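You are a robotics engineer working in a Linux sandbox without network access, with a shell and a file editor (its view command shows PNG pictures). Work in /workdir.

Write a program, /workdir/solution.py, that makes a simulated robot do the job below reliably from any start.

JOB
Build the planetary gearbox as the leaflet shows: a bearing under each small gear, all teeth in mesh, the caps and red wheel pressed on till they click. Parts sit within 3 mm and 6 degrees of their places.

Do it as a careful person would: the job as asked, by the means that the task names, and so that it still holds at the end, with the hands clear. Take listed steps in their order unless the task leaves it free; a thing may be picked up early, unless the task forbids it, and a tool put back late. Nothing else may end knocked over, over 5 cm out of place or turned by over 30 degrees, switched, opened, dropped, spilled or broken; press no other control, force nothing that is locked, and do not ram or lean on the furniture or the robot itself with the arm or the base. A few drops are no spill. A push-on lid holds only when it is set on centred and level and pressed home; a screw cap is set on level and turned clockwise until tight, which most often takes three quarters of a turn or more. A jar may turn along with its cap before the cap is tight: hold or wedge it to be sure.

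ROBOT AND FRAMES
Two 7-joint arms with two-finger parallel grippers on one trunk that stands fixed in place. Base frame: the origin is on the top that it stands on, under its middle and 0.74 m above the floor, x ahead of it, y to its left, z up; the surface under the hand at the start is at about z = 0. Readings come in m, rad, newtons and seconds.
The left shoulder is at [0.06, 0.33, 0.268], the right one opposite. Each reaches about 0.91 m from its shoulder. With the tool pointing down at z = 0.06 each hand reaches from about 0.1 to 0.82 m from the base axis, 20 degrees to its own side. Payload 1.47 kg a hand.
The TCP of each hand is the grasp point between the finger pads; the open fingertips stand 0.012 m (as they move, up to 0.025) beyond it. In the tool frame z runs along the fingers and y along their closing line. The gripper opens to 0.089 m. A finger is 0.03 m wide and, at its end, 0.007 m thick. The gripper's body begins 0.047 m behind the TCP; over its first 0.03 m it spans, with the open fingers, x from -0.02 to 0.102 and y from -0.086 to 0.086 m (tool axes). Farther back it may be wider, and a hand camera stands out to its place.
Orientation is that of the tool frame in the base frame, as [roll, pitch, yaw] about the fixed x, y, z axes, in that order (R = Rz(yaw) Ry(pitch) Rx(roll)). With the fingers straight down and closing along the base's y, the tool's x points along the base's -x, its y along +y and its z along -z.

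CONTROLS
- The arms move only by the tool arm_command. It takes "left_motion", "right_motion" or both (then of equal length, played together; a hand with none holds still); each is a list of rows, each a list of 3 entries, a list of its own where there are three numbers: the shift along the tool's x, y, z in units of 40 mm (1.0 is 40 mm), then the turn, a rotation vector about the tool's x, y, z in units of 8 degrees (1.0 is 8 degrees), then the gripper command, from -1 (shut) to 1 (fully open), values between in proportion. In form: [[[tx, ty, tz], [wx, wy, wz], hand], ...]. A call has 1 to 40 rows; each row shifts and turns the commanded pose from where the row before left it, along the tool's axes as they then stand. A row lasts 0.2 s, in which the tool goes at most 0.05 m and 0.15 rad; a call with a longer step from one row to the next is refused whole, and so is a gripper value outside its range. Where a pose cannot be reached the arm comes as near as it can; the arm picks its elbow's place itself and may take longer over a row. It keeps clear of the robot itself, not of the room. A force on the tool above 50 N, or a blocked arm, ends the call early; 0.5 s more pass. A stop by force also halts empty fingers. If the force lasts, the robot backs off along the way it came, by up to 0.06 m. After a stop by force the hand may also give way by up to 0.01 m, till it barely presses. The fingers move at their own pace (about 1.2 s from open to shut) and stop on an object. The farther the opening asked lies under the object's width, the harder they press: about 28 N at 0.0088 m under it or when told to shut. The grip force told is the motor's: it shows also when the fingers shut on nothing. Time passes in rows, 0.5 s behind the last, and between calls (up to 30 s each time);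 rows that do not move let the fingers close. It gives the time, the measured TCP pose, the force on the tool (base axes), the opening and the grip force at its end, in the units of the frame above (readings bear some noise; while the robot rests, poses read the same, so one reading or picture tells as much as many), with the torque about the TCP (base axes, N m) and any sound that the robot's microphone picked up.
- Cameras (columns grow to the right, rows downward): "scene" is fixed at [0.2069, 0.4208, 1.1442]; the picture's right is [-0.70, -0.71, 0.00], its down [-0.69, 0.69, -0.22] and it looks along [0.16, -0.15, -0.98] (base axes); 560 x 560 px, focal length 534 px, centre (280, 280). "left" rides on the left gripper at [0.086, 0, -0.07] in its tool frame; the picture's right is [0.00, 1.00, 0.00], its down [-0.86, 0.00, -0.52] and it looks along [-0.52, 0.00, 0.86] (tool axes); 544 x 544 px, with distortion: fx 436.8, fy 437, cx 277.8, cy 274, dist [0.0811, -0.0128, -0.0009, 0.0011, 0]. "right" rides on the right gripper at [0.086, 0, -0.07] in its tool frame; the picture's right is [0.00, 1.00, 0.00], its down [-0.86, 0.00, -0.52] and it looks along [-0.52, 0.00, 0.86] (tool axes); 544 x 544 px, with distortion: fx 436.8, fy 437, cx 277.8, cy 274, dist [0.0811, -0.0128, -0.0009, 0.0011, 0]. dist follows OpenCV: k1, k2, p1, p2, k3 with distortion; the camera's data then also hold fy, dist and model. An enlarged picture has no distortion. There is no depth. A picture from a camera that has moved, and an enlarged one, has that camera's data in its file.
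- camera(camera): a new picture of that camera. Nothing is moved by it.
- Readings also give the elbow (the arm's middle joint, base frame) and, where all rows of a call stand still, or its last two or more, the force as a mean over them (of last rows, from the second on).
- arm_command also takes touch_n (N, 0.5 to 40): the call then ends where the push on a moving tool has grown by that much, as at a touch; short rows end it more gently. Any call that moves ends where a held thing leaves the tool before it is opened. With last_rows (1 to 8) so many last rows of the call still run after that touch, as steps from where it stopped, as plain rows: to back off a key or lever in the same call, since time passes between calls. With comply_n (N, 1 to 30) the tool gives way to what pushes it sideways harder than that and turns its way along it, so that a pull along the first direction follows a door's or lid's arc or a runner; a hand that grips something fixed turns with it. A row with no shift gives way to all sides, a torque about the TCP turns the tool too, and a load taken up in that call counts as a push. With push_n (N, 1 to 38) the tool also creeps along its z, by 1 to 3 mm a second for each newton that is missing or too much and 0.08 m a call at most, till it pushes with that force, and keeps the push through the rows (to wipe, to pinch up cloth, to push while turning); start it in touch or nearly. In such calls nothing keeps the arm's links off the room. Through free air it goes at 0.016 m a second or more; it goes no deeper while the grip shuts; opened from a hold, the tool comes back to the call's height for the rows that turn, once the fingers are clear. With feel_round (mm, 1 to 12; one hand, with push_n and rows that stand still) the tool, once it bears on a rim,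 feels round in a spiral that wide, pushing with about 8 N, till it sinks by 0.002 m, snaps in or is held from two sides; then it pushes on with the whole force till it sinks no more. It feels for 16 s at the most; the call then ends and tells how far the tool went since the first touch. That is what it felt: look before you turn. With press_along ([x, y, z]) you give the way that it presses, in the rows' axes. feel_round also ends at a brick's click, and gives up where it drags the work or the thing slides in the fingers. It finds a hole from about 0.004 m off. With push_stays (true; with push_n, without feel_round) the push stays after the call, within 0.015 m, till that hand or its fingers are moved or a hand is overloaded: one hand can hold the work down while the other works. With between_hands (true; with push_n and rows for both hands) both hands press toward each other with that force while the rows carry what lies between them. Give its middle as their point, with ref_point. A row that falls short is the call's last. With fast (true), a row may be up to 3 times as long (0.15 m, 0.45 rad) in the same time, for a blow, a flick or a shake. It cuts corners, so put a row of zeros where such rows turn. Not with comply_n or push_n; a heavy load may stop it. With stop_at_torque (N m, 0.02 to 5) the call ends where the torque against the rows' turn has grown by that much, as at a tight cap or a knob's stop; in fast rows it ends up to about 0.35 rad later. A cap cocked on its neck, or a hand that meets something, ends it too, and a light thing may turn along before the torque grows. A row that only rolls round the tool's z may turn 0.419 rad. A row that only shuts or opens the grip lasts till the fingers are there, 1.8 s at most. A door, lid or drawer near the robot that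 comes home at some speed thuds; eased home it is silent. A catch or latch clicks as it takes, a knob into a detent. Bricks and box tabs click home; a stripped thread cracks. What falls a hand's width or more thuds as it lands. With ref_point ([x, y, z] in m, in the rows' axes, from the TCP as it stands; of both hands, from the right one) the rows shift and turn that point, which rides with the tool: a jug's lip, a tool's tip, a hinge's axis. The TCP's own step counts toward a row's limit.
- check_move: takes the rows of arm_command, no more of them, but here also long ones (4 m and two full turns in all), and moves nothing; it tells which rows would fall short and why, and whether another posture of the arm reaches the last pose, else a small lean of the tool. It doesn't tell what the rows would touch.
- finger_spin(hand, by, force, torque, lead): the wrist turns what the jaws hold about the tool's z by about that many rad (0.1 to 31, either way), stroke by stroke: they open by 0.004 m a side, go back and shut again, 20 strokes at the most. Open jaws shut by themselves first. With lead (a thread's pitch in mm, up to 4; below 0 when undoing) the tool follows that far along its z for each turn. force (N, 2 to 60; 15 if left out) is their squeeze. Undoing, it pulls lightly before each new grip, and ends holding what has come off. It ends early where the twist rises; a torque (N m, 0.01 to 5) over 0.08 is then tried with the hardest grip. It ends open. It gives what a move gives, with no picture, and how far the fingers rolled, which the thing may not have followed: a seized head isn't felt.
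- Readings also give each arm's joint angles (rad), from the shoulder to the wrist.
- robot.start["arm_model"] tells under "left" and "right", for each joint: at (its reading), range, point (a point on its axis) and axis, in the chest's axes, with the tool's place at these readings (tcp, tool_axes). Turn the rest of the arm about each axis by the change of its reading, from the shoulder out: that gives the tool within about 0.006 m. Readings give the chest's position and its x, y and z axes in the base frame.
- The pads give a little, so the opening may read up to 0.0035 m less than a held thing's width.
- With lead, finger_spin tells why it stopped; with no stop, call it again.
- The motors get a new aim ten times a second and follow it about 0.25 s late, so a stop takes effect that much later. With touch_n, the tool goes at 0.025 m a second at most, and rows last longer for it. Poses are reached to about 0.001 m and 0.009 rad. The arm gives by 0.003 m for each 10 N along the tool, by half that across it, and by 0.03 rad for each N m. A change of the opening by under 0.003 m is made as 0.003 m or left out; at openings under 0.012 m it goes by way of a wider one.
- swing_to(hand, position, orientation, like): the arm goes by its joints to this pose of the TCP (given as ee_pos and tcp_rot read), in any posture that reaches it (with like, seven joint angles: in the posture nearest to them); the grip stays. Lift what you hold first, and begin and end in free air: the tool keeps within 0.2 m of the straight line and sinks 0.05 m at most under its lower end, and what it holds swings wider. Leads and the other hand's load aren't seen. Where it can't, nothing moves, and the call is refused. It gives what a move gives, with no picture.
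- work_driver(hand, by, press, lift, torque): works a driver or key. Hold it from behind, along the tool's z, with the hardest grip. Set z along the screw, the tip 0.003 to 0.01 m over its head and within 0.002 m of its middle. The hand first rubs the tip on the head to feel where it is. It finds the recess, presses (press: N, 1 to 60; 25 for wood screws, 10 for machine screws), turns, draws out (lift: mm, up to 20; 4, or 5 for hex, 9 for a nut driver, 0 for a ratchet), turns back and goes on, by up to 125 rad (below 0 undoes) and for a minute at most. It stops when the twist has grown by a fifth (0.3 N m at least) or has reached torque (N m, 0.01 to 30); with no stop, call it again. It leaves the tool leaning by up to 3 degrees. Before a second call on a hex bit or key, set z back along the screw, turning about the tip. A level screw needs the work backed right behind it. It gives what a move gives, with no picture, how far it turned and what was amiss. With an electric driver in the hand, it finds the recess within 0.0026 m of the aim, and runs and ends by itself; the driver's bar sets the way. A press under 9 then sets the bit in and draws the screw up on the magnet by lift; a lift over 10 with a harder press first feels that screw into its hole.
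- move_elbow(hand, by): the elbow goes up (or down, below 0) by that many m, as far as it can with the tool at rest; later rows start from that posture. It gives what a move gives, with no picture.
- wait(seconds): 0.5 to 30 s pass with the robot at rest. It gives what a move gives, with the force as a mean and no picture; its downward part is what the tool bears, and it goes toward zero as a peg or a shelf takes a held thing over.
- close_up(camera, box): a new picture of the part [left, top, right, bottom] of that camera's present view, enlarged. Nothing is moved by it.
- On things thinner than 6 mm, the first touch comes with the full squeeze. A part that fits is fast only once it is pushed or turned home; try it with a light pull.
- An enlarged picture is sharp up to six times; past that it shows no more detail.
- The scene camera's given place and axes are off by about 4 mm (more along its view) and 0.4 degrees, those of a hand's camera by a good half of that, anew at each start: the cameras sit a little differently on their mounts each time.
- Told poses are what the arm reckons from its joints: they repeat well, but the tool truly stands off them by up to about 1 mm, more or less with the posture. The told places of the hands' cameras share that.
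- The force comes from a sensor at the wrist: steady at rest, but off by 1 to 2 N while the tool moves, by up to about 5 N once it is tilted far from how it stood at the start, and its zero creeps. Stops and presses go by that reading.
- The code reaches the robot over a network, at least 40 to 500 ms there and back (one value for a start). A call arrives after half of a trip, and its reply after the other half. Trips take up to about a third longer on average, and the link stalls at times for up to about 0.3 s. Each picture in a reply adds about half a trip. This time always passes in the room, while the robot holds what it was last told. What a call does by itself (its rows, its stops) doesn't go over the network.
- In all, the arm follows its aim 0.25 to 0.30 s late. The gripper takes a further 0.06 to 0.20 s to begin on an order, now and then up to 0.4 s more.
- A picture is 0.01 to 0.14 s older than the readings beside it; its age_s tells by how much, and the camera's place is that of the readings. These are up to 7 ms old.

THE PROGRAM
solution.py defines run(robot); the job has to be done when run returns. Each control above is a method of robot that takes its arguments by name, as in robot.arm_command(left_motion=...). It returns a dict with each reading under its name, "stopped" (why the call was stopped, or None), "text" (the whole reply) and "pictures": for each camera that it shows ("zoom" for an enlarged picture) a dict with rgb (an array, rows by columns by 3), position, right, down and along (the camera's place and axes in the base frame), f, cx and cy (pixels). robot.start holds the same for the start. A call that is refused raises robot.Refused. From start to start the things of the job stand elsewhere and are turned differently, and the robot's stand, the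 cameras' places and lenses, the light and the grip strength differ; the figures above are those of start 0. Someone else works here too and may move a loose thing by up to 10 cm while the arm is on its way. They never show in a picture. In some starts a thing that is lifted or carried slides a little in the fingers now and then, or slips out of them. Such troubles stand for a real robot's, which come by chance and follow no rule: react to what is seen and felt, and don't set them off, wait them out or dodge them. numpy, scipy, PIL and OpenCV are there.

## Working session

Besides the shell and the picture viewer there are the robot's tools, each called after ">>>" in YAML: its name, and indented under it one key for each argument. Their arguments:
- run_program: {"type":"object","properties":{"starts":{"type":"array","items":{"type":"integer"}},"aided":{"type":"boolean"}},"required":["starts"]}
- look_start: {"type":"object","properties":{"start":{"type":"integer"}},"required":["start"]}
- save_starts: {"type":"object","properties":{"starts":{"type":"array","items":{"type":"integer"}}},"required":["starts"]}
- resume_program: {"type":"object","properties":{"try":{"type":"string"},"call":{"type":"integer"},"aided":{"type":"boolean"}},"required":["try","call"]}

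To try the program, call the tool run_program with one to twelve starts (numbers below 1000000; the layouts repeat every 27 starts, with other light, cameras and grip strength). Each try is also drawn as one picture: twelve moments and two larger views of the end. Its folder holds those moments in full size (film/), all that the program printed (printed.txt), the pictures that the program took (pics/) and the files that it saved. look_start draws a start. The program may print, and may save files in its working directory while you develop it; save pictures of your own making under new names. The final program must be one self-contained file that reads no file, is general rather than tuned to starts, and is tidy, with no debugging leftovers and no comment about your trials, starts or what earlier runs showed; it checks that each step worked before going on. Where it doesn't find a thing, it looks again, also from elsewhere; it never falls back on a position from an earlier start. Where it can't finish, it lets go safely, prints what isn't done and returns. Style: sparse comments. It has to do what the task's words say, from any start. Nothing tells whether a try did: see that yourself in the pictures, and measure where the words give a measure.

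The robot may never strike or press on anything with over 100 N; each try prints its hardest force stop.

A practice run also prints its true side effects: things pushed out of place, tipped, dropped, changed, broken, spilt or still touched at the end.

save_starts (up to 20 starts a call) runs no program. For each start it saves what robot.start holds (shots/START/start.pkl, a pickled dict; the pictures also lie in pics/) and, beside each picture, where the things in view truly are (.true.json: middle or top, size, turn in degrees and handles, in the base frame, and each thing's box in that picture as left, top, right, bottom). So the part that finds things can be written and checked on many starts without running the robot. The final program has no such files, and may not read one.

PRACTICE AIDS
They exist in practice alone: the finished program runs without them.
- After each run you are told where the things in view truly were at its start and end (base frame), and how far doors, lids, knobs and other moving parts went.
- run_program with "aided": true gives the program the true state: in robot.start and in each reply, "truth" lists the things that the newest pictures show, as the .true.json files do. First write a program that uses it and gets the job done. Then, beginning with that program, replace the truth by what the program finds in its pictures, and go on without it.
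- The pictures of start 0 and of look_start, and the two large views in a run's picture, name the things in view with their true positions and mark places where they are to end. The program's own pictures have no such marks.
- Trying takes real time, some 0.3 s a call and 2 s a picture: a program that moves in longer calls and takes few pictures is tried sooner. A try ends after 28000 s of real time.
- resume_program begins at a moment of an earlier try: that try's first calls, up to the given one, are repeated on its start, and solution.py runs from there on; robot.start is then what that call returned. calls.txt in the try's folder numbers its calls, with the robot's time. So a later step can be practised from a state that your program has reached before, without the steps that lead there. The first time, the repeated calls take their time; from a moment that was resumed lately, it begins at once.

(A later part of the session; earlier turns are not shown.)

```bash
cd /workdir; cat dev/p1*.py dev/p2*.py dev/p3*.py
```

```text
"""Builds the planetary gearbox: bearings, sun, planets, ring, spacers, cover, caps, drive wheel."""
import contextlib
import copy
import itertools
from dataclasses import dataclass, replace

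import cv2
import numpy as np
from scipy.optimize import least_squares
from scipy.spatial.transform import Rotation

MM = 1e-3
DEG = np.pi / 180
UP = np.array([0., 0., 1.])
HANDS = ('left', 'right')


class Trouble(Exception):
    """A step went wrong in a way that another attempt may mend."""


# ---------------------------------------------------------------- poses

def pose(at=(0, 0, 0), turn=(0, 0, 0)):
    T = np.eye(4)
    T[:3, :3] = Rotation.from_rotvec(turn).as_matrix()
    T[:3, 3] = at
    return T


def flat(x, y, z=0., yaw=0.):
    return pose((x, y, z), (0, 0, yaw))


def inverse(T):
    U = np.eye(4)
    U[:3, :3] = T[:3, :3].T
    U[:3, 3] = -T[:3, 3] @ T[:3, :3]
    return U


def apply(T, points):
    return np.asarray(points) @ T[:3, :3].T + T[:3, 3]


def shifted(T, by):
    return pose(by) @ T


def raised(T, by):
    return shifted(T, by * UP)


def turned(T, turn, about=None):
    about = T[:3, 3] if about is None else about
    return pose(about, turn) @ shifted(T, -np.asarray(about))


def turn_of(R):
    return Rotation.from_matrix(R[..., :3, :3]).as_rotvec()


def yaw_of(T):
    return np.arctan2(T[1, 0], T[0, 0])


def level(T, z=0.):
    return flat(*T[:2, 3], z, yaw_of(T))


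def lean_of(T):
    return np.arccos(np.clip(T[2, 2], -1, 1))


def wrap(angle, period=2 * np.pi):
    return (angle + period / 2) % period - period / 2


def norm(v):
    return np.linalg.norm(v, axis=-1)


def unit(v):
    return v / np.maximum(norm(v), 1e-12)[..., None]


def heading(angle):
    angle = np.asarray(angle, float)
    return np.stack([np.cos(angle), np.sin(angle), 0 * angle], -1)


def apart(a, b):
    return norm(np.asarray(a)[..., :2] - np.asarray(b)[..., :2])


def grid(*axes):
    return np.stack(np.meshgrid(*axes, indexing='ij'), -1).reshape(-1, len(axes))


def span(half, step):
    n = int(round(half / step))
    return np.arange(-n, n + 1) * step


# ---------------------------------------------------------------- the parts

PLATE, PIN_TOP, POST_TOP = 12 * MM, 26.8 * MM, 60 * MM
PIN_ANGLES = np.array([90, 210, 330]) * DEG
PINS = np.vstack([np.zeros(3), 36 * MM * heading(PIN_ANGLES)])
POSTS = 60 * MM * np.array([[1, 1, 0], [-1, 1, 0], [-1, -1, 0], [1, -1, 0]])
GEAR_PITCH, RING_PITCH = 30 * DEG, 10 * DEG


def rim(r, z, at=(0, 0, 0), count=48):
    """Edge points of a circle (mm), each with its tangent."""
    a = (np.arange(count) + .5) * 2 * np.pi / count
    return np.hstack([(r * heading(a) + z * UP) * MM + at, heading(a + np.pi / 2)])


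def stroke(a, b, count):
    a, b = np.array(a) * MM, np.array(b) * MM
    s = (np.arange(count)[:, None] + .5) / count
    return np.hstack([a + s * (b - a), np.tile(unit(b - a), (count, 1))])


def around(edges, times):
    """The edges and their mirror images, repeated round the axis."""
    edges = np.vstack([edges, edges * [1, -1, 1, 1, -1, 1]])
    turns = [flat(0, 0, 0, 2 * np.pi * i / times)[:3, :3] for i in range(times)]
    return np.vstack([(edges.reshape(-1, 3) @ R.T).reshape(-1, 6) for R in turns])


def chain(corners, z, count):
    return np.vstack([stroke((*a, z), (*b, z), count) for a, b in zip(corners, corners[1:])])


def drum(r, low, high, at=(0, 0, 0), bore=0.):
    return [at[0], at[1], r * MM, low * MM, high * MM, bore * MM]


@dataclass
class Shape:
    """Edges to fit, drums that hide them, and the drums whose sides show as lines."""
    edges: np.ndarray
    drums: np.ndarray
    sides: np.ndarray

    @property
    def radius(self):
        return (norm(self.drums[:, :2]) + self.drums[:, 2]).max()

    @property
    def height(self):
        return self.drums[:, 4].max()


def shape(edges, drums, sides=()):
    drums = np.array(drums)
    return Shape(np.vstack(edges), drums, drums[list(sides)])


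def gear_teeth():
    return around(chain([(14.2, 1.87), (15.6, 2.1), (17, 2.08), (18.3, 1.65), (19.2, 1.21)], 14, 2), 12)


def gear_drums(bore):
    teeth = [drum(2.1, 0, 14, r * MM * heading(a)) for a in np.arange(12) * GEAR_PITCH for r in (15.5, 18.3)]
    return [drum(14.2, 0, 14, bore=bore)] + teeth


def base_shape():
    edges, studs = [around(np.vstack([stroke((75, 0, 11), (75, 62, 11), 10), stroke((74, 0, 12), (74, 62, 12), 3)]), 4)], []
    for p in PINS:
        edges += [rim(2.8, 26.8, p, 16), rim(3.8, 25.4, p, 16), rim(5.4, 13.9, p, 16)]
        studs.append(drum(3.8, 14, 25.4, p))
    for p in POSTS:
        edges += [rim(3, 60, p, 24), rim(4, 58.6, p, 24)]
        studs.append(drum(4, 12, 58.6, p))
    plate = [drum(17, 0, 11, p * MM) for p in grid(span(58, 19.3), span(58, 19.3))]
    return shape(edges, studs + plate, range(8))


def cover_shape():
    diagonal = heading(45 * DEG)
    spokes = [stroke(a * diagonal + (4.3, -4.3, 8), b * diagonal + (4.3, -4.3, 8), n)
              for a, b, n in ((15, 28, 3), (43, 74, 8))]
    circles = [rim(41.05, 8, count=80), rim(30.9, 8, count=64), rim(14.1, 8, count=32)]
    circles += [rim(10.05, 8, p, 24) for p in POSTS]
    circles = np.vstack(circles)
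    circles = circles[(abs(abs(circles[:, 0]) - abs(circles[:, 1])) > 9.5 * MM) | (norm(circles[:, :2]) > 85 * MM)]
    holes = [rim(6.6, 8, count=32)] + [rim(4.43, 8, p, 24) for p in POSTS]
    drums = [drum(41, 0, 8, bore=31), drum(14, 0, 8, bore=6.6)] + [drum(10, 0, 8, p, 4.4) for p in POSTS]
    drums += [drum(6.2, 0, 8, r * MM * unit(p)) for p in POSTS for r in np.arange(18, 74, 6)]
    return shape([circles, around(np.vstack(spokes), 4), *holes], drums)


def ring_shape():
    flanks = np.vstack([stroke((52.87, 1.23, 15.8), (57.22, 3.64, 15.8), 3),
                        stroke((57.22, 3.9, 15.8), (57.15, 4.7, 15.8), 1)])
    teeth = [drum(2, 0, 16, 54.6 * MM * heading(a)) for a in np.arange(36) * RING_PITCH]
    return shape([rim(66, 15.8, count=140), rim(66, 0, count=70), around(flanks, 36)], [drum(66, 0, 16, bore=57.3)] + teeth)


def wheel_shape():
    a = np.arange(129) * np.pi / 64
    outline = list((16.4 + .58 * np.cos(16 * a))[:, None] * heading(a)[:, :2])
    return shape([chain(outline, 18, 1), chain(outline, 0, 1)], [drum(16.5, 0, 18)])


SHAPES = {
    'base': base_shape(),
    'bearing': shape([rim(10.98, 6.6), rim(10.56, 7), rim(9.42, 7), rim(5.69, 7), rim(4.36, 7), rim(3.95, 6.6), rim(10.98, .4)],
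                     [drum(11, 0, 6.8, bore=4)]),
    'sun': shape([gear_teeth(), rim(10.22, 25), rim(11.44, 23.8), rim(11.44, 14), rim(4.8, 50), rim(5.99, 48.2), rim(5.99, 25)],
                 [drum(11.47, 14, 24), drum(6, 24, 48.4), drum(4.8, 48, 50)] + gear_drums(0), (0, 1)),
    'planet': shape([gear_teeth(), rim(11.08, 25), rim(11.46, 24.5), rim(11.46, 14), rim(5.43, 25), rim(4.94, 24.4)],
                    [drum(11.47, 14, 24.8, bore=4.9)] + gear_drums(4.9), (0,)),
    'ring': ring_shape(),
    'spacer': shape([rim(7.59, 29), rim(7.98, 28.53), rim(7.98, .3), rim(5.35, 29), rim(4.34, 27.93)],
                    [drum(7.98, .3, 28.6, bore=4.4), drum(7.5, 0, 29, bore=5.4)], (0,)),
    'cover': cover_shape(),
    'cap': shape([rim(8.91, 1.92), rim(7.43, 16)], [drum(8.91, 1.9, 13.4), drum(7.4, 0, 16)], (0,)),
    'wheel': wheel_shape(),
    'mug': shape([rim(42, 95)], [drum(44, 0, 95)]),
}


@dataclass
class Kind:
    """count and colour; the turn after which it looks the same; where and how wide it is gripped (m)."""
    count: int
    colour: str
    pitch: float = 0.
    width: float = 0.
    tips: float = 0.


KINDS = {
    'base': Kind(1, 'grey', 90 * DEG),
    'bearing': Kind(4, 'red', 0, .022, .001),
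    'sun': Kind(1, 'yellow', GEAR_PITCH, .023, .0157),
    'planet': Kind(3, 'blue', GEAR_PITCH, .023, .0157),
    'ring': Kind(1, 'orange', RING_PITCH, .0155, .005),
    'spacer': Kind(4, 'black', 0, .016, .010),
    'cover': Kind(1, 'white', 90 * DEG, .082, .0005),
    'cap': Kind(4, 'green', 0, .018, .0025),
    'wheel': Kind(1, 'red', 22.5 * DEG, .034, .003),
    'mug': Kind(0, 'green'),
}
RACK_HEIGHT, REST_HEIGHT = 12 * MM, 10 * MM


@dataclass(eq=False)
class Thing:
    """doubt: the size of a pixel (m) in the picture that placed it."""
    kind: str
    pose: np.ndarray
    doubt: float = 0.

    @property
    def shape(self):
        return SHAPES[self.kind]

    @property
    def middle(self):
        return apply(self.pose, self.shape.height / 2 * UP)


# ---------------------------------------------------------------- the robot's shape and reach

WIDE_OPEN = .0889
DOWN = pose(turn=(0, np.pi, 0))
MAST = np.array([drum(50, 0, 40), drum(42, 40, 85)] + [drum(34, 80, 105, (x, 0)) for x in span(.056, .028)])
POLE = np.array([[-.01 - .25 * h, 0, .1 + h, .026] for h in np.arange(0, .72, .03)] + [[-.17, 0, .88, .13]])


def tip_reach(gap):
    """How far the fingertips stand beyond the TCP."""
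    return np.sqrt(.055 ** 2 - (gap / 2 - .009) ** 2) - .0297


def tool_at(tips, yaw, pitch=0., gap=0.):
    """The tool's pose with its fingertips' middle at tips and its camera side toward yaw."""
    return pose(tips, yaw * UP) @ pose(turn=(np.pi, 0, 0)) @ pose(turn=(0, pitch, 0)) @ pose(-tip_reach(gap) * UP)


def finger_boxes(gap):
    tip, y = tip_reach(gap), gap / 2
    return np.array([[(-.016, y, tip - .06), (.016, y + .015, tip)], [(-.016, -y - .015, tip - .06), (.016, -y, tip)]])


def gripper_balls(gap):
    """Rows of x, y, z, radius in the tool frame."""
    tip, y = tip_reach(gap), gap / 2
    across = span(.012, .004)
    finger = [(x, y + .0035, tip - h, .0036) for x in across for h in (.0036, .008)]
    finger += [(x, y + .007, tip - h, .0074) for x in span(.009, .0045) for h in np.arange(.015, .05, .007)]
    knuckle = np.array([0, .061 + .36 * (gap - .02), -.045 - .36 * (gap - .02), .011])
    finger += list(np.linspace((0, y + .01, tip - .05, .014), knuckle - (0, .008, 0, 0), 5))
    body = [(0, y, z, r) for y in (.012, .03) for z, r in ((-.073, .031), (-.1, .034), (-.135, .038))]
    half = np.array(finger + body)
    rest = [(.093, 0, -.084, .023), (.068, 0, -.105, .011), (.05, 0, -.117, .011), (-.042, 0, -.094, .022),
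            (-.042, 0, -.112, .022), (0, 0, -.175, .05)]
    return np.vstack([half, half * [1, -1, 1, 1], rest])


def shape_balls(form):
    """Small balls on the outside of a shape."""
    rims = [rim(max(r / MM - 2, .1), z / MM, (x, y, 0), max(int(r / MM), 1))[:, :3]
            for x, y, r, low, high, _ in form.drums for z in (low + .002, high - .002)]
    points = np.vstack(rims)
    return np.c_[points, np.full(len(points), .002)]


def carried(T, balls):
    """The balls at each of the poses T."""
    at = balls[:, :3] @ np.swapaxes(T[..., :3, :3], -1, -2) + T[..., None, :3, 3]
    return np.concatenate([at, np.broadcast_to(balls[:, 3:], at.shape[:-1] + (1,))], -1)


class Chain:
    """One arm's kinematics, for many postures at once."""

    def __init__(self, start, hand):
        model = start['arm_model'][hand]
        chest = pose(start['chest position'])
        chest[:3, :3] = np.transpose(start['chest axes'])
        self.zero, self.limits = np.array(model['at']), np.array(model['range'])
        self.points, self.axes = apply(chest, model['point']), unit(np.array(model['axis']) @ chest[:3, :3].T)
        self.tool = chest @ pose(model['tcp'], turn_of(np.transpose(model['tool_axes'])))
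        self.signs = np.where(np.arange(7) % 2, 1, np.sign(self.axes[0, 2]))
        self.shoulder = self.points[0]

    def forward(self, q):
        """Tool poses, and each joint's point and axis."""
        T = np.tile(np.eye(4), (len(q), 1, 1))
        points, axes = [], []
        for point, axis, angle in zip(self.points, self.axes, (q - self.zero).T):
            points.append(T[:, :3, :3] @ point + T[:, :3, 3])
            axes.append(T[:, :3, :3] @ axis)
            joint = np.tile(np.eye(4), (len(q), 1, 1))
            joint[:, :3, :3] = Rotation.from_rotvec(angle[:, None] * axis).as_matrix()
            joint[:, :3, 3] = point - joint[:, :3, :3] @ point
            T = T @ joint
        return T @ self.tool, np.stack(points, 1), np.stack(axes, 1)

    def solve(self, tools):
        """Elbow-up postures for the tool poses, and which of them are comfortably within range."""
        tools = np.asarray(tools)
        out = tools[:, :3, 3] - .247 * tools[:, :3, 2] - self.shoulder
        azimuth = np.arctan2(out[:, 1], out[:, 0])
        q = np.tile([0, 0, 0, 2.1, 0, 1.2, 0], (len(tools), 1))
        q[:, 0], q[:, 6] = azimuth, wrap(azimuth - np.arctan2(tools[:, 1, 0], tools[:, 0, 0]))
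        q *= self.signs
        for _ in range(18):
            T, points, axes = self.forward(q)
            error = np.c_[tools[:, :3, 3] - T[:, :3, 3], turn_of(tools[:, :3, :3] @ np.swapaxes(T[:, :3, :3], 1, 2))]
            J = np.concatenate([np.cross(axes, T[:, None, :3, 3] - points), axes], -1)
            J[:, 2] = 0
            step = (J @ np.linalg.solve(np.swapaxes(J, 1, 2) @ J + 2e-5 * np.eye(6), error[..., None]))[..., 0]
            q += step / np.maximum(abs(step).max(1, keepdims=True) / .4, 1)
        q[:, 6] = wrap(q[:, 6])
        room = np.minimum(q - self.limits[:, 0], self.limits[:, 1] - q)
        fine = (norm(error) < 3e-4) & (room > [.1, .1, 0, .015, .1, .1, .2]).all(1) & (q[:, 3] > .62) & (q[:, 5] > .25)
        return q, fine

    def balls(self, q):
        """Balls that cover the links from the shoulder to the wrist."""
        _, p, a = self.forward(q)
        foot = lambda point, i: p[:, i] + a[:, i] * ((point - p[:, i]) * a[:, i]).sum(-1, keepdims=True)
        corners = [p[:, 1], p[:, 2], p[:, 3], foot(p[:, 3], 4), p[:, 5], foot(p[:, 5], 6), p[:, 6]]
        links = ((0, 1, 5, .075), (1, 2, 1, .085), (2, 3, 1, .07), (3, 4, 7, .06), (4, 5, 2, .055), (5, 6, 2, .047))
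        return np.stack([np.c_[corners[i] + s * (corners[j] - corners[i]), np.full(len(q), r)]
                         for i, j, n, r in links for s in np.arange(1, n + 1) / n], 1)

    def column(self):
        return np.array([drum(66, 0, 14, self.shoulder), drum(53, 0, 200, self.shoulder), drum(75, 170, 330, self.shoulder),
                         drum(26, 0, 55, self.shoulder - (.085, 0, 0))])


def gap_to_drums(balls, drums):
    """For each pose, the least distance of its balls to the drums."""
    r = apart(balls[..., None, :], drums)
    side = np.maximum(r - drums[:, 2], np.where(drums[:, 5] > 0, drums[:, 5] - r, -1))
    rise = np.maximum(balls[..., 2:3] - drums[:, 4], drums[:, 3] - balls[..., 2:3])
    distance = np.hypot(side.clip(0), rise.clip(0)) + np.maximum(side, rise).clip(None, 0)
    return (distance.min(-1) - balls[..., 3]).min(-1)


def gap_to_balls(balls, others):
    return (norm(balls[..., None, :3] - others[:, :3]) - others[:, 3] - balls[..., 3:]).min((-1, -2))


def gap_to_things(balls, things):
    least = np.full(len(balls), 1.)
    for thing in things:
        reach = np.hypot(thing.shape.radius, thing.shape.height / 2) + .03
        near = norm(balls[..., :3] - thing.middle) - balls[..., 3] < reach
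        poses, which = near.any(1), near.any(0)
        if poses.any():
            local = balls[poses][:, which]
            local = np.concatenate([apply(inverse(thing.pose), local[..., :3]), local[..., 3:]], -1)
            least[poses] = np.minimum(least[poses], gap_to_drums(local, thing.shape.drums))
    return least


LEAFLET_LEAN = 60 * DEG


class Room:
    """What stands fixed. The leaflet's frame has x toward the wall behind it and y to its left."""

    def __init__(self, leaflet, chains):
        self.leaflet, self.chains = leaflet, chains
        self.drums = np.vstack([MAST] + [c.column() for c in chains.values()])

    def local(self, points):
        return apply(inverse(self.leaflet), points)

    def gap_to_leaflet(self, points):
        x, y, z = np.moveaxis(self.local(points), -1, 0)
        out = np.stack([abs(y) - .215, z * np.cos(LEAFLET_LEAN) - x * np.sin(LEAFLET_LEAN) - .004, z - .265, x - .21], -1)
        return norm(out.clip(0)) + out.max(-1).clip(None, 0)

    def gap(self, hand, links, gripper):
        balls = np.concatenate([links, gripper], 1)
        x, y, _ = np.moveaxis(self.local(balls[..., :3]), -1, 0)
        fixed = np.minimum(self.gap_to_leaflet(balls[..., :3]), .27 - .12 * abs(y) - x) - balls[..., 3]
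        others = np.vstack([MAST] + [c.column() for h, c in self.chains.items() if h != hand])
        return np.min([fixed.min(1), gap_to_drums(links, others), gap_to_drums(gripper, self.drums),
                       gap_to_balls(balls, POLE), (links[..., 2] - links[..., 3]).min(1)], 0)

    def on_table(self, points):
        x, y, _ = np.moveaxis(self.local(points), -1, 0)
        return (x > -.62) & (x < .2) & (abs(y) < .72)

    def in_sight(self, eye, points, balls):
        """Which points no leaflet, column, mast or link (balls) hides from the eye."""
        balls = np.vstack([balls, POLE])
        way = eye - points
        share = np.clip(((balls[:, :3] - points[:, None]) * way[:, None]).sum(-1) / (way * way).sum(-1)[:, None], 0, 1)
        free = (norm(points[:, None] + share[..., None] * way[:, None] - balls[:, :3]) > balls[:, 3]).all(1)
        steps = np.minimum(np.arange(0, .28, .02)[:, None, None] / way[:, 2:], 1)
        free &= (self.gap_to_leaflet(points + steps * way) > .006).all(0)
        return free & ~behind_drums(points + MM * UP, eye, self.drums)
```

```bash
cd /workdir; cat dev/p4*.py dev/p5*.py
```

```text
# ---------------------------------------------------------------- pictures

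class View:
    """A picture with its camera; mount corrects the told place of a hand camera."""

    def __init__(self, picture, mount=np.eye(4)):
        told = pose(picture['position'])
        told[:3, :3] = Rotation.from_matrix(np.transpose([picture[k] for k in ('right', 'down', 'along')])).as_matrix()
        self.told, self.frame = told, told @ mount
        self.rgb = np.ascontiguousarray(picture['rgb'])
        self.f = picture['f']
        self.centre = np.array([picture['cx'], picture['cy']]) - .5
        self.bend = picture['dist'][:2] if picture.get('dist') is not None else (0, 0)
        self.size = np.array(self.rgb.shape[1::-1])

    @property
    def eye(self):
        return self.frame[:3, 3]

    def stretch(self, u):
        r2 = np.minimum((u * u).sum(-1, keepdims=True), 2)
        return 1 + r2 * (self.bend[0] + r2 * self.bend[1])

    def project(self, points):
        q = (np.asarray(points) - self.eye) @ self.frame[:3, :3]
        u = q[..., :2] / np.maximum(q[..., 2:], 1e-3)
        return np.clip(u * self.stretch(u) * self.f + self.centre, -2e4, 2e4)

    def drop(self, pixels, z=0.):
        """Where the pixels' rays meet the level z."""
        u = v = (np.asarray(pixels, float) - self.centre) / self.f
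        for _ in range(5):
            v = u / self.stretch(v)
        ray = np.concatenate([v, np.ones_like(v[..., :1])], -1) @ self.frame[:3, :3].T
        return self.eye + ray * (z - self.eye[2]) / np.minimum(ray[..., 2:], -1e-3)

    def inside(self, pixels, margin=0):
        return np.all((pixels >= margin) & (pixels <= self.size - 1 - margin), -1)

    def scale(self, point):
        """Pixels per metre at a point."""
        return self.f / max((point - self.eye) @ self.frame[:3, 2], .02)

    def lookup(self, image, pixels):
        i = np.clip(np.rint(pixels).astype(int), 0, self.size - 1)
        return image[i[..., 1], i[..., 0]]

    def tones(self, blur):
        return cv2.GaussianBlur(np.sqrt(self.rgb.astype(np.float32) + 4), (0, 0), blur)


def behind_drums(points, eye, drums, slack=.25 * MM):
    """Which points the drums hide from the eye (all in the drums' frame)."""
    ray = unit(eye - points)[:, None]
    start = points[:, None, :2] - drums[:, :2]
    rise = np.where(abs(ray[..., 2]) < 1e-6, 1e-6, ray[..., 2])
    ends = np.stack([(drums[:, 3] + slack - points[:, 2:]) / rise, (drums[:, 4] - slack - points[:, 2:]) / rise])
    near, far = np.maximum(ends.min(0), 0), np.minimum(ends.max(0), norm(eye - points)[:, None])
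    way = ray[..., :2]
    closest = np.clip(-(start * way).sum(-1) / np.maximum((way * way).sum(-1), 1e-9), near, far)
    least = norm(start + closest[..., None] * way)
    most = np.maximum(norm(start + near[..., None] * way), norm(start + far[..., None] * way))
    return ((far > near) & (least < drums[:, 2] - slack) & (most > drums[:, 5] + slack)).any(1)


def behind_boxes(points, eye, boxes):
    way = (eye - points)[:, None]
    way = np.where(abs(way) < 1e-9, 1e-9, way)
    ends = np.stack([(boxes[:, 0] - points[:, None]) / way, (boxes[:, 1] - points[:, None]) / way])
    return (np.maximum(ends.min(0).max(-1), 0) < np.minimum(ends.max(0).min(-1), 1)).any(1)


def hidden(points, eye, screens):
    """screens: pairs of a pose and the drums or boxes that stand there."""
    out = np.zeros(len(points), bool)
    for T, solids in screens:
        test = behind_drums if solids.ndim == 2 else behind_boxes
        out |= test(apply(inverse(T), points), apply(inverse(T), eye), solids)
    return out


def visible_edges(view, form, T, screens):
    eye = apply(inverse(T), view.eye)
    edges = [form.edges]
    for x, y, r, low, high, _ in form.sides:
        away = apart(eye, (x, y))
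        if away > 1.5 * r:
            for sign in (-1, 1):
                foot = (x, y, 0) + r * heading(np.arctan2(eye[1] - y, eye[0] - x) + sign * np.arccos(r / away))
                count = int(np.clip((high - low) / (1.5 * MM), 3, 20))
                edges.append(stroke((foot + low * UP) / MM, (foot + high * UP) / MM, count))
    edges = np.vstack(edges)
    points = apply(T, edges[:, :3])
    seen = view.inside(view.project(points), 4) & ~hidden(points, view.eye, [(T, form.drums), *screens])
    return edges[seen]


def edge_pixels(view, edges, T):
    """Where the edges fall in the picture, and their normals there."""
    at = view.project(apply(T, edges[:, :3]))
    along = unit(view.project(apply(T, edges[:, :3] + 1e-4 * edges[:, 3:])) - at)
    return at, along[:, ::-1] * [-1, 1]


class Fit:
    """Lays a shape's edges on those of a picture.

    spread: how far the pose may be off, as shifts along and turns about the columns of axes.
    """

    def __init__(self, view, form, guess, spread, screens=(), axes=np.eye(3), pivot=None):
        self.view, self.form, self.guess, self.screens, self.axes = view, form, guess, screens, axes
        self.spread = np.array(spread, float)
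        self.pivot = apply(guess, form.height / 2 * UP) if pivot is None else pivot
        self.scale = view.scale(self.pivot)
        self.tones = view.tones(.8)
        self.light = cv2.GaussianBlur((view.rgb.astype(np.float32) / 255) ** 2.2, (0, 0), .8)
        self.noise = max(np.median(norm(np.diff(self.tones, axis=1))), .012)

    def pose(self, change):
        return shifted(turned(self.guess, self.axes @ change[3:], self.pivot), self.axes @ change[:3])

    def slopes(self, edges, change):
        at, normal = edge_pixels(self.view, edges, self.pose(change))
        moved = [self.view.project(apply(self.pose(change + d), edges[:, :3])) for d in 1e-5 * np.eye(6)]
        return at, normal, (np.stack(moved, -1) - at[..., None]) / 1e-5

    def search(self, shifts, turns, step, keep):
        """The best few of a grid of shifts and turns."""
        blur = max(.5 * step * self.scale, 1.)
        tones = self.view.tones(blur)
        gx, gy = (cv2.Sobel(tones, cv2.CV_32F, *d) * blur / 8 for d in ((1, 0), (0, 1)))
        tensor = np.stack([(gx * gx).sum(-1), 2 * (gx * gy).sum(-1), (gy * gy).sum(-1)], -1)
        found = []
        for turn in turns:
            change = np.r_[0, 0, 0, turn]
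            edges = visible_edges(self.view, self.form, self.pose(change), self.screens)
            if len(edges) < 12:
                continue
            at, n, slope = self.slopes(edges[np.random.default_rng(0).permutation(len(edges))[:260]], change)
            t = self.view.lookup(tensor, at + np.einsum('pij,sj->spi', slope[..., :3], shifts))
            across = (t * np.c_[n[:, 0] ** 2, n[:, 0] * n[:, 1], n[:, 1] ** 2]).sum(-1)
            total = t[..., 0] + t[..., 2]
            score = ((2 * across - total).clip(0) / (total + 1e-9) * np.sqrt(total) / (np.sqrt(total) + .25)).mean(1)
            found += [(score[i], np.r_[shifts[i], turn]) for i in np.argsort(-score)[:30]]
        best = []
        for _, change in sorted(found, key=lambda f: -f[0]):
            reach = np.r_[1, 1, 1, [self.form.radius] * 3]
            if len(best) < keep and all(norm((change - other) * reach) > 1.9 * step for other in best):
                best.append(change)
        return best

    def nearest_edges(self, at, normal, width):
        """For each point the offset of the likeliest edge along its normal, and a weight. Blur shifts no edge in linear light."""
        offsets = span(max(2.5 * width, 4), .5)
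        where = (at[:, None] + offsets[:, None] * normal[:, None]).astype(np.float32)
        profiles = (cv2.remap(image, where[..., 0], where[..., 1], cv2.INTER_CUBIC, borderMode=cv2.BORDER_REPLICATE)
                    for image in (self.light, self.tones))
        rise, contrast = (norm(p[:, 2:] - p[:, :-2]) for p in profiles)
        before, mid, after, contrast = rise[:, :-2], rise[:, 1:-1], rise[:, 2:], contrast[:, 1:-1] ** 2
        place = offsets[2:-2] + .25 * (after - before) / np.maximum(2 * mid - before - after, 1e-9)
        worth = np.where((mid >= before) & (mid > after), contrast / (contrast + (3.5 * self.noise) ** 2), 0)
        worth = worth * np.exp(-.5 * (place / width) ** 2)
        rows, best = np.arange(len(at)), worth.argmax(1)
        return np.clip(place[rows, best], -3 * width, 3 * width), worth[rows, best]

    def refine(self, change, width):
        """The nearest good pose, with the share of its edges that the picture bears out."""
        for i, w in enumerate(np.r_[np.geomspace(max(width * self.scale, 1.3), 1.3, 9), 1.3, 1.3, 1.3]):
            if i % 4 == 0:
                edges = visible_edges(self.view, self.form, self.pose(change), self.screens)
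                if len(edges) < 12:
                    return 0., change
            at, normal, slope = self.slopes(edges, change)
            offset, weight = self.nearest_edges(at, normal, w)
            J = np.einsum('pij,pi->pj', slope, normal)
            trust = weight * min(1., 60 / len(edges)) / (.6 * w) ** 2
            stiffness = np.diag(self.spread ** -2.)
            change = change + np.linalg.solve((J.T * trust) @ J + stiffness, (J.T * trust) @ offset - stiffness @ change)
        return weight.mean(), change

    def solve(self, reach=(0, 0, 0), turns=((0, 0, 0),), step=.6 * MM, keep=3):
        starts = self.search(grid(*(span(r, step) for r in reach)), turns, step, keep)
        tries = [self.refine(change, .5 * step) for change in starts]
        quality, change = max(tries, key=lambda t: t[0], default=(0., np.zeros(6)))
        return self.pose(change), quality


def yaws(half, step):
    return span(half, step)[:, None] * UP


# ---------------------------------------------------------------- finding things in wide pictures

# The leaflet's figures: across and up the sheet (mm), and how dark and how red each is.
FIGURES = [(-148, 213, 1.2, 0), (-49, 209, .55, 0), (51, 209, .5, 0), (150, 211, .7, -.3),
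           (-147, 127, .7, .45), (-48, 119, .45, .1), (51, 119, .4, .05), (150, 117, .4, .1),
           (-150, 34, .45, .25), (-23, 45, .9, .25), (127, 43, .9, .3)]


def log_colours(rgb, blur):
    """Per pixel: red over green, blue over green, and brightness, all as logarithms."""
    logs = np.log(cv2.GaussianBlur(rgb.astype(np.float32), (0, 0), blur) + 6)
    return np.stack([logs[..., 0] - logs[..., 1], logs[..., 2] - logs[..., 1], logs.max(-1)], -1)


def on_leaflet(sheet):
    across, up = np.moveaxis(np.array(sheet) * MM, -1, 0)
    return np.stack([up * np.cos(LEAFLET_LEAN), -across, .002 + up * np.sin(LEAFLET_LEAN)], -1)


def find_leaflet(views):
    """The leaflet's pose, and how well each view bears it out. The first view's camera is the least exact."""
    marks = on_leaflet([[(u + side, v) for side in (0, -46, 46)] for u, v, _, _ in FIGURES])
    looks = np.array(FIGURES)[:, 2:]
    layers = []
    for view in views:
        scale = view.f / norm(view.eye - (.5, 0, .1))
        layers.append([np.log(cv2.GaussianBlur(view.rgb.astype(np.float32), (0, 0), r * scale) + 6) for r in (.009, .002)])

    def score(places, yaw, inset):
        outline = [[(u, inset), (u, -inset)] for u in (-195, -95, -75, 50, 70, 175, 195)]
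        outline += [[(side * (210 - inset), v), (side * (210 + inset), v)] for side in (-1, 1) for v in (15, 45)]
        shift = np.c_[places, np.zeros(len(places))][:, None, None]
        figures, borders = (apply(flat(0, 0, 0, yaw), points) + shift for points in (marks, on_leaflet(outline)))
        support = []
        for view, (soft, sharp) in zip(views, layers):
            pixels = view.project(figures)
            figure, paper = view.lookup(soft, pixels[:, :, 0]), view.lookup(sharp, pixels[:, :, 1:])
            ink = paper.mean(2) - figure
            dark, red = ink[..., 1], ink[..., 1] - ink[..., 0]
            misfit = ((np.log(dark.clip(.02) / looks[:, 0]) / .5) ** 2 + ((red - looks[:, 1]) / .17) ** 2
                      + ((paper[:, :, 0, 1] - paper[:, :, 1, 1]) / .25) ** 2
                      + ((paper[..., 0] - paper[..., 2]).max(2) - .35).clip(0) ** 2 / .1 ** 2)
            inked = np.exp(-.5 * misfit) * view.inside(pixels).all(-1)
            pixels = view.project(borders)
            paper, wood = np.moveaxis(view.lookup(sharp, pixels), 2, 0)
            paler = paper - wood
            misfit = ((paler[..., 2] - paler[..., 0] - .42) / .15) ** 2 + (paler[..., 1] / .2).clip(None, 0) ** 2
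            edged = np.exp(-.5 * misfit) * view.inside(pixels).all(-1)
            support.append(np.sqrt(inked).sum(1) + .5 * edged.sum(1))
        return np.transpose(support)

    def best(xs, ys, turns, inset, trust):
        places = grid(xs, ys)
        support = np.array([score(places, yaw, inset) for yaw in turns])
        scores = support.sum(-1) - (1 - trust) * support[..., 0]
        i, j = np.unravel_index(scores.argmax(), scores.shape)
        return scores[i, j], *places[j], turns[i], tuple(support[i, j])

    rough = sorted(best(np.arange(.2, .8, .0125), span(.5, .0125), [yaw], 10, 1) for yaw in span(120, 4) * DEG)
    _, x, y, yaw, _ = max(best(x + span(.02, .004), y + span(.02, .004), yaw + span(4, 2) * DEG, 8, 1)
                          for _, x, y, yaw, _ in rough[-6:])
    _, x, y, yaw, support = best(x + span(.08, .004), y + span(.08, .004), yaw + span(7, 1) * DEG, 5, .35)
    return flat(x, y, 0, yaw), np.array(support)


def wood_colour(colours):
    red, blue, _ = colours.T
    woody = (red > .08) & (red < .45) & (blue < -.22) & (blue > -.6)
    return np.median(colours[woody], 0) if woody.sum() > 300 else None


def colour_masks(colours):
    """colours: as from log_colours, less those of the table's wood."""
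    red, blue, light = np.moveaxis(colours, -1, 0)
    wood = (abs(red) < .11) & (blue < .15) & (blue > -.2) & (light > -.55)
    blur = lambda image: cv2.blur(image.astype(np.float32), (61, 61))
    light = light - blur(light * wood) / (blur(wood) + .03)
    flush = red + .55 * blue
    plain = (red > -.4) & (abs(flush) < .14) & (blue > .17)
    return {
        'wood': wood,
        'blue': (red < -.25) & (blue > .5) | (flush < -.17) & (blue > .36),
        'yellow': (red < .05 - .15 * blue) & (red > -.3) & (blue < -.33),
        'orange': (red > .09 - .2 * blue) & (red > .1) & (blue < .14 - .42 * red),
        'green': (flush < -.33) & (blue < .3) & (red < -.3),
        'red': (flush > .17) & (blue > .14 - .42 * red) & (light > -1.4),
        'black': (light < -.58) & (abs(red) < .3) & (blue > -.3) & (blue < .45),
        'grey': plain & (light < -.25) & (light > -1.5),
        'white': plain & (light > -.25),
    }


SILHOUETTES = {
    'bearing': [drum(9.3, 6.5, 7)],
    'sun': [drum(18.5, 0, 14), drum(11.5, 14, 25), drum(6, 25, 50)],
    'planet': [drum(18.5, 0, 14), drum(11.5, 14, 25)],
    'ring': [drum(6, 0, 16, .06 * heading(a)) for a in np.arange(72) * 5 * DEG],
    'cover': [*SHAPES['cover'].drums[1:]] + [drum(5, 0, 8, .036 * heading(a)) for a in np.arange(36) * 10 * DEG],
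    'base': SHAPES['base'].drums[8:],
}


def silhouette(view, kind, T):
    mask = np.zeros(view.rgb.shape[:2], np.uint8)
    circle = heading(np.arange(12) * 30 * DEG)
    for x, y, r, low, high, _ in SILHOUETTES.get(kind, SHAPES[kind].drums):
        corners = view.project(apply(T, np.vstack([(x, y, z) + r * circle for z in (low, high)])))
        cv2.fillConvexPoly(mask, cv2.convexHull(np.rint(corners * 4).astype(np.int32)), 1, shift=2)
    return mask


def centroid(mask):
    m = cv2.moments(mask, True)
    return np.array([m['m10'], m['m01']]) / max(m['m00'], 1)


def match_blob(view, blob, kind, T):
    """Slides a thing over the table till its silhouette covers the blob; gives the overlap and the pose."""
    middle = Thing(kind, T).middle
    goal = view.drop(centroid(blob), middle[2])
    T = shifted(T, goal - middle)
    drawn = silhouette(view, kind, T)
    if not .4 < drawn.sum() / blob.sum() < 2.5:
        return 0., T
    T = shifted(T, goal - view.drop(centroid(drawn), middle[2]))
    drawn = silhouette(view, kind, T)
    return (drawn & blob).sum() / (drawn | blob).sum(), T


def resting_poses(kind):
    """The ways in which a thing may stand on the table."""
    if kind in ('base', 'cover'):
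        return [flat(0, 0, .008 * (kind == 'cover'), yaw) for yaw in np.arange(0, 90, 6) * DEG]
    return [flat(0, 0, RACK_HEIGHT * (kind == 'bearing'))]


def spot_things(view, masks, clear):
    """The things that show whole within the clear part of a picture."""
    found = []
    border = cv2.dilate((~clear).astype(np.uint8), np.ones((3, 3), np.uint8), borderValue=1) > 0
    for colour in {kind.colour for kind in KINDS.values()}:
        mask = masks[colour].astype(np.uint8)
        if colour in ('grey', 'white', 'black', 'orange'):
            mask = cv2.morphologyEx(mask, cv2.MORPH_OPEN, np.ones((3, 3), np.uint8))
        count, labels, stats, middles = cv2.connectedComponentsWithStats(mask & clear)
        for i in range(1, count):
            size = stats[i, cv2.CC_STAT_AREA] / view.scale(view.drop(middles[i])) ** 2
            if stats[i, cv2.CC_STAT_AREA] < 14 or size < (.002 if colour in ('grey', 'white', 'orange') else 6e-5):
                continue
            blob = (labels == i).astype(np.uint8)
            outline = max(cv2.findContours(blob, cv2.RETR_EXTERNAL, cv2.CHAIN_APPROX_NONE)[0], key=len)
            if colour not in ('white', 'orange'):
                cv2.drawContours(blob, [outline], -1, 1, -1)
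            if view.lookup(border, outline[:, 0]).mean() > (.08 if size > .002 else .02):
                continue
            if colour == 'black' and masks['wood'][cv2.dilate(blob, np.ones((13, 13), np.uint8)) > blob].mean() < .5:
                continue
            overlap, T, kind = max(((*match_blob(view, blob, kind, T), kind) for kind in KINDS
                                    if KINDS[kind].colour == colour for T in resting_poses(kind)), key=lambda m: m[0])
            if overlap > {'cover': .5, 'bearing': .5, 'ring': .55, 'base': .72}.get(kind, .6):
                found.append(Thing(kind, T, 1 / view.scale(T[:3, 3]) / overlap ** 2))
    return found
```

```bash
cd /workdir; cat dev/p6*.py dev/p7*.py
```

```text
# ---------------------------------------------------------------- working one arm

class Arm:
    """aim and opening are what the arm was last told; load is the held thing in the tool frame, hold how it was taken."""

    def __init__(self, robot, hand):
        self.robot, self.hand, self.reply = robot, hand, robot.start
        self.chain = Chain(robot.start, hand)
        self.aim, self.opening, self.load, self.hold = self.tool, WIDE_OPEN, None, None
        self.clicks = 0
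        self.mount, self.calibrated, self.seats = np.eye(4), False, []
        self.lens = self.take(robot.start['pictures'][hand])

    def read(self, name):
        return np.array(self.reply[f'{self.hand}_{name}'])

    @property
    def tool(self):
        return pose(self.read('ee_pos'), Rotation.from_euler('xyz', self.read('tcp_rot')).as_rotvec())

    @property
    def joints(self):
        return self.read('joint angles')

    @property
    def gap(self):
        return float(self.read('finger_gap'))

    @property
    def seat(self):
        """The camera's told place in the tool frame, averaged against the noise of the readings."""
        seats = np.array(self.seats)
        return pose(seats[:, :3, 3].mean(0), Rotation.from_matrix(seats[:, :3, :3]).mean().as_rotvec())

    def tool_in(self, view):
        return view.told @ inverse(self.seat)

    def body(self, gap=None):
        """The balls of the gripper and of what it holds, in the tool frame."""
        balls = gripper_balls(self.gap if gap is None else gap)
        return balls if self.load is None else np.vstack([balls, carried(self.load.pose, shape_balls(self.load.shape))])

    def balls(self):
        return np.vstack([self.chain.balls(self.joints[None])[0], carried(self.tool, self.body())])

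    def send(self, rows, **options):
        rows = [[list(map(float, shift / .04)), list(map(float, turn / (8 * DEG))), 2 * self.opening / WIDE_OPEN - 1]
                for shift, turn in rows]
        self.reply = self.robot.arm_command(**{f'{self.hand}_motion': rows}, **options)
        self.clicks += any(sound in str(self.reply.get('heard')) for sound in ('snap', 'click'))
        return self.reply['stopped'] is None

    def follow(self, poses, **options):
        """One row to each pose; False if something stopped the arm."""
        for i in range(0, len(poses), 40):
            path = [self.aim, *poses[i:i + 40]]
            steps = [inverse(a) @ b for a, b in zip(path, path[1:])]
            done = self.send([(T[:3, 3], turn_of(T)) for T in steps], **options)
            done = done and norm(self.tool[:3, 3] - path[-1][:3, 3]) < .012
            self.aim = path[-1]
            if not done:
                self.aim = self.reached(path)
                return False
        return True

    def reached(self, path):
        """After a stop the arm's aim lies on its path, as far along as the tool got."""
        poses = np.array([T for a, b in zip(path, path[1:]) for T in line(a, b, .0004)])
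        off = norm(poses[:, :3, 3] - self.tool[:3, 3]) + .05 * norm(turn_of(poses @ inverse(self.tool)))
        return poses[off.argmin()] if off.min() < .004 else self.tool

    def slide(self, goal, step=.02, **options):
        return self.follow(line(self.aim, goal, step), **options)

    def rise(self, by, step=.015):
        return self.slide(raised(self.aim, by), step)

    def open(self, opening):
        self.opening = float(np.clip(opening, 0, WIDE_OPEN))
        self.send([(np.zeros(3), np.zeros(3))])

    def swing(self, q):
        goal = self.chain.forward(q[None])[0][0]
        self.reply = self.robot.swing_to(hand=self.hand, position=goal[:3, 3].tolist(), like=q.tolist(),
                                         orientation=Rotation.from_matrix(goal[:3, :3]).as_euler('xyz').tolist())
        done = norm(self.tool[:3, 3] - goal[:3, 3]) < .005
        self.aim = goal if done else self.tool
        return done

    def take(self, picture):
        view = View(picture, self.mount)
        self.seats.append(inverse(self.tool) @ view.told)
        return view

    def look(self):
        return self.take(self.robot.camera(camera=self.hand)['pictures'][self.hand])

    def sight(self, tool):
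        """The camera as it would stand with the tool at that pose."""
        view = copy.copy(self.lens)
        view.frame = tool @ self.seat @ self.mount
        return view

    def zoom(self, point, half):
        """An enlarged picture of what lies within half of the point."""
        view = self.sight(self.aim)
        side = int(np.clip(2.2 * half * view.scale(point), 92, view.size[0] - 1))
        corner = np.clip(view.project(point) - side / 2, 0, view.size - side).astype(int)
        reply = self.robot.close_up(camera=self.hand, box=[*corner.tolist(), *(corner + side).tolist()])
        return self.take(reply['pictures']['zoom'])

    def screens(self, view):
        """What of the hand and its load can hide things in the view."""
        tool = self.tool_in(view)
        held = [(tool @ self.load.pose, self.load.shape.drums)] if self.load else []
        return [(tool, finger_boxes(self.gap - .001))] + held


def line(start, goal, step):
    """Poses on the straight way to the goal, at most step apart."""
    shift, turn = goal[:3, 3] - start[:3, 3], turn_of(goal @ inverse(start))
    count = int(np.ceil(max(norm(shift) / step, norm(turn) / min(.12, 30 * step), 1)))
    return [shifted(turned(start, turn * s), shift * s) for s in np.arange(1, count + 1) / count]


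# ---------------------------------------------------------------- knowing the table and moving over it

CELLS = np.arange(-.64, .22, .02), span(.74, .02)
SAFE_HEIGHT = .062


class Table:
    """What is known to lie on the table, and the arms' ways between it."""

    def __init__(self, robot):
        self.robot = robot
        self.arms = [Arm(robot, hand) for hand in HANDS]
        self.loose, self.built, self.base = [], [], None
        self.wood, self.barred, self.lost_at = {}, [], None
        views = [View(robot.start['pictures'][name]) for name in ('scene', *HANDS)]
        support = self.lay_out(views)
        for attempt in range(4):
            if support[1:].sum() > 4:
                break
            foot = (self.room.gap_to_leaflet(self.cells) < .06) & (self.room.local(self.cells)[:, 0] < 0)
            arm, tool, _ = sorted(self.outlooks, key=lambda o: -(o[2][0] & foot).sum())[3 * attempt]
            with contextlib.suppress(Trouble):
                self.travel(arm, tool)
            views.append(arm.look())
            support = self.lay_out(views)

    def lay_out(self, views):
        """The leaflet leans before the wall, so it tells where the table and the wall are."""
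        leaflet, support = find_leaflet(views)
        self.room = Room(leaflet, {arm.hand: arm.chain for arm in self.arms})
        self.cells = apply(leaflet, grid(*CELLS, [0]))
        self.bare = np.zeros(len(self.cells), bool)
        self.unseen = np.tile(self.room.on_table(self.cells), (2, 1))
        self.outlooks = self.plan_outlooks()
        return support

    def other(self, arm):
        return self.arms[arm is self.arms[0]]

    def things(self, but=None):
        return [t for t in [self.base, *self.built, *self.loose] if t is not None and t is not but]

    def move_base(self, T):
        change = T @ inverse(self.base.pose)
        for thing in [self.base, *self.built]:
            thing.pose = change @ thing.pose

    # ------------------------------------------------------------ ways

    def gaps(self, arm, q, body, things):
        """For each posture the gaps to the room and to the things, and the height of the hand's lowest point."""
        gripper, links = carried(arm.chain.forward(q)[0], body), arm.chain.balls(q)
        room = self.room.gap(arm.hand, links, gripper)
        for hand, posture in self.barred:
            room[(hand == arm.hand) & (abs(q - posture)[:, :6] < .1).all(1)] = -.05
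        return room, gap_to_things(gripper, things), (gripper[..., 2] - gripper[..., 3]).min(1)

    def swept(self, arm, q):
        gripper = carried(arm.chain.forward(q)[0], arm.body()[::3] + (0, 0, 0, .01))
        return np.concatenate([arm.chain.balls(q), gripper], 1)

    def route(self, arm, goal, avoid=None):
        """The postures to swing through on the way to the goal posture."""
        here, chain = arm.joints, arm.chain
        ends = chain.forward(np.array([here, goal]))[0]
        ways = [[]]
        for height in (.06, .16):
            (first, last), fine = chain.solve([raised(T, height) for T in ends])
            ways += [way for way, ok in (([first], fine[0]), ([last], fine[1]), ([first, last], fine.all())) if ok]
        for radius, height in ((.36, .26), (.27, .2), (.5, .22), (.3, .4)):
            tucked = chain.solve([tool_at(chain.shoulder * (1, 1, 0) + (radius, 0, height), 0)])[0][0]
            first, middle, last = (np.r_[q[0], tucked[1:6], q[6]] for q in (here, (here + goal) / 2, goal))
            ways += [[middle], [first, last], [first, np.r_[last[:6], first[6]], last], [first, np.r_[first[:6], last[6]], last]]
        best, things, body = (-1, None), self.things(), arm.body()
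        for way in ways:
            q = between([here, *way, goal], .07)
            room, near, low = self.gaps(arm, q, body, things)
            gap = np.min([room, near + .005, low - SAFE_HEIGHT + .02], 0)
            if avoid is not None:
                gap = np.minimum(gap, gap_to_balls(self.swept(arm, q), avoid) - .01)
            margin = min(gap.min() - min(gap[0], gap[-1], .02), 0)
            best = max(best, (margin, way), key=lambda b: b[0])
            if margin > -.002:
                break
        if best[0] < -.012:
            raise Trouble('no free way')
        return [here, *best[1], goal]

    def go(self, arm, way):
        for a, b in zip(way, way[1:]):
            count = int(abs(b - a)[0] / 1.1) + 1
            for q in np.linspace(a, b, count + 1)[1:]:
                try:
                    arrived = arm.swing(q)
                except self.robot.Refused as why:
                    self.barred.append((arm.hand, q))
                    raise Trouble(f'the {arm.hand} arm cannot go there: {why}')
                if not arrived:
                    raise Trouble(f'the {arm.hand} arm was stopped on its way')

    def park(self, arm, swept):
        """Takes the arm to a place that is clear of the swept balls."""
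        tools = [tool_at(arm.chain.shoulder * (1, 1, 0) + radius * heading(a) + height * UP, a + turn)
                 for a in span(160, 10) * DEG for radius, height in ((.26, .24), (.36, .24)) for turn in (-1.5, 0, 1.5)]
        q, fine = arm.chain.solve(tools)
        q = q[fine]
        room = self.gaps(arm, q, arm.body(), [])[0]
        away = np.array([gap_to_balls(balls[None], swept)[0] for balls in self.swept(arm, q)])
        score = np.minimum(np.minimum(room / .08, away / .2), 1) - .04 * abs(q - arm.joints)[:, [0, 6]] @ (1, .3)
        for i in np.argsort(-score)[:8]:
            try:
                return self.go(arm, self.route(arm, q[i], self.other(arm).balls()))
            except Trouble:
                continue
        raise Trouble(f'the {arm.hand} arm cannot make way')

    def travel(self, arm, tool):
        """Takes the hand to a pose in free air, with the other arm out of its way."""
        (goal,), (fine,) = arm.chain.solve([tool])
        if not fine:
            raise Trouble('out of reach')
        way, other = self.route(arm, goal), self.other(arm)
        swept = self.swept(arm, between(way, .15)).reshape(-1, 4)
        if gap_to_balls(other.balls()[None], swept)[0] < .09:
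            self.park(other, swept)
        self.go(arm, way)

    # ------------------------------------------------------------ looking about

    def clear_part(self, arm, view):
        """The pixels that show the table top or what stands on it."""
        coarse = view.size // 6
        points = view.drop((grid(np.arange(coarse[0]), np.arange(coarse[1])) + .5) * view.size / coarse)
        balls = np.vstack([carried(arm.tool, arm.body()[::2]), self.other(arm).balls()]) + (0, 0, 0, .004)
        balls = balls[norm(balls[:, :3] - view.eye) > .06]
        clear = self.room.on_table(points) & (norm(points - view.eye) < .7)
        clear[clear] = self.room.in_sight(view.eye, points[clear], balls)
        return cv2.resize(clear.reshape(coarse).T.astype(np.uint8), view.size, interpolation=cv2.INTER_NEAREST) > 0

    def covered(self, visible):
        """The cells on which a small thing, and a large one, would show whole."""
        visible = visible.reshape(len(CELLS[0]), -1).astype(np.uint8)
        discs = (cv2.getStructuringElement(cv2.MORPH_ELLIPSE, (size, size)) for size in (3, 9))
        return np.array([cv2.erode(visible, disc).ravel() > 0 for disc in discs])

    def observe(self, arm):
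        """Takes a wide picture and brings what is known of the table up to date."""
        view = arm.look()
        clear, colours = self.clear_part(arm, view), log_colours(view.rgb, 1)
        wood = wood_colour(colours[clear])
        if wood is not None:
            self.wood[arm.hand] = wood
        masks = colour_masks(colours - self.wood.get(arm.hand, (.25, -.35, 5.2)))
        pixels = view.project(self.cells)
        visible = view.inside(pixels) & view.lookup(clear, pixels)
        self.unseen &= ~self.covered(visible)
        self.bare[visible] = view.lookup(cv2.blur(masks['wood'].astype(np.float32), (9, 9)), pixels[visible]) > .9
        for thing in list(self.loose):
            outline = silhouette(view, thing.kind, thing.pose) > 0
            if outline.any() and view.inside(view.project(thing.middle)) and (masks['wood'] & clear)[outline].mean() > .75:
                self.loose.remove(thing)
        for thing in self.built:
            drawn = cv2.dilate(silhouette(view, thing.kind, thing.pose), np.ones((9, 9), np.uint8))
            masks[KINDS[thing.kind].colour] &= drawn == 0
        for thing in spot_things(view, masks, clear):
            self.note(thing)
        return view

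    def note(self, thing):
        if thing.kind == 'base':
            self.base = self.base or thing
            return
        if self.base and abs(apply(inverse(self.base.pose), thing.middle)[:2]).max() < .075:
            return
        twins = [t for t in self.loose if t.kind == thing.kind and apart(t.middle, thing.middle) < t.shape.radius + .01]
        if not twins:
            self.loose.append(thing)
        elif thing.doubt < 1.5 * twins[0].doubt:
            twins[0].pose, twins[0].doubt = thing.pose, thing.doubt

    def plan_outlooks(self):
        """Poses to look over the table from, with the cells that each would cover."""
        found = []
        for arm in self.arms:
            tools = [tool_at(arm.chain.shoulder * (1, 1, 0) + radius * heading(a) + height * UP, a + turn, pitch * DEG)
                     for a in span(150, 15) * DEG for radius, height in ((.24, .26), (.38, .3), (.52, .3), (.63, .24))
                     for turn, pitch in ((0, 20), (1.5, 0), (-1.5, 0), (2.6, 0), (-2.6, 0))]
            q, fine = arm.chain.solve(tools)
            fine &= self.gaps(arm, q, arm.body(), [])[0] > .05
            for tool in itertools.compress(tools, fine):
                view = arm.sight(tool)
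                pixels = view.project(self.cells)
                visible = view.inside(pixels) & (pixels[:, 1] < .68 * view.size[1]) & self.room.on_table(self.cells)
                visible[visible] = self.room.in_sight(view.eye, self.cells[visible], POLE[:0])
                found.append((arm, tool, self.covered(visible)))
        return found

    def missing(self, wanted):
        known = [t.kind for t in self.things() if t not in self.built]
        return [kind for kind, count in wanted.items() if known.count(kind) < count]

    def search(self, wanted, near=None):
        """Looks over the table till as many loose things of each kind are known as wanted."""
        outlooks = list(self.outlooks)
        centre = apply(self.room.leaflet, (-.2, 0, 0)) if near is None else near
        worth = 1 / (1 + (apart(self.cells, centre) / (.5 if near is None else .12)) ** 4) + .002
        for fresh in range(2):
            if fresh or near is not None:
                self.unseen[:] = self.room.on_table(self.cells)
            while self.missing(wanted):
                sizes = sorted({int(SHAPES[kind].radius > .05) for kind in self.missing(wanted)})
                gains = np.array([(cover & self.unseen)[sizes].sum(0) @ worth for _, _, cover in outlooks])
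                if not gains.any():
                    break
                effort = [1 + .3 * apart(tool[:3, 3], arm.aim[:3, 3]) for arm, tool, _ in outlooks]
                arm, tool, _ = outlooks.pop(np.argmax(gains / effort))
                try:
                    self.travel(arm, tool)
                except Trouble:
                    continue
                self.observe(arm)
        return not self.missing(wanted)


def between(postures, step):
    legs = [np.linspace(a, b, int(abs((b - a) * [1, 1, 1, 1, .4, .4, .25]).max() / step) + 2) for a, b in zip(postures, postures[1:])]
    return np.vstack(legs)
```

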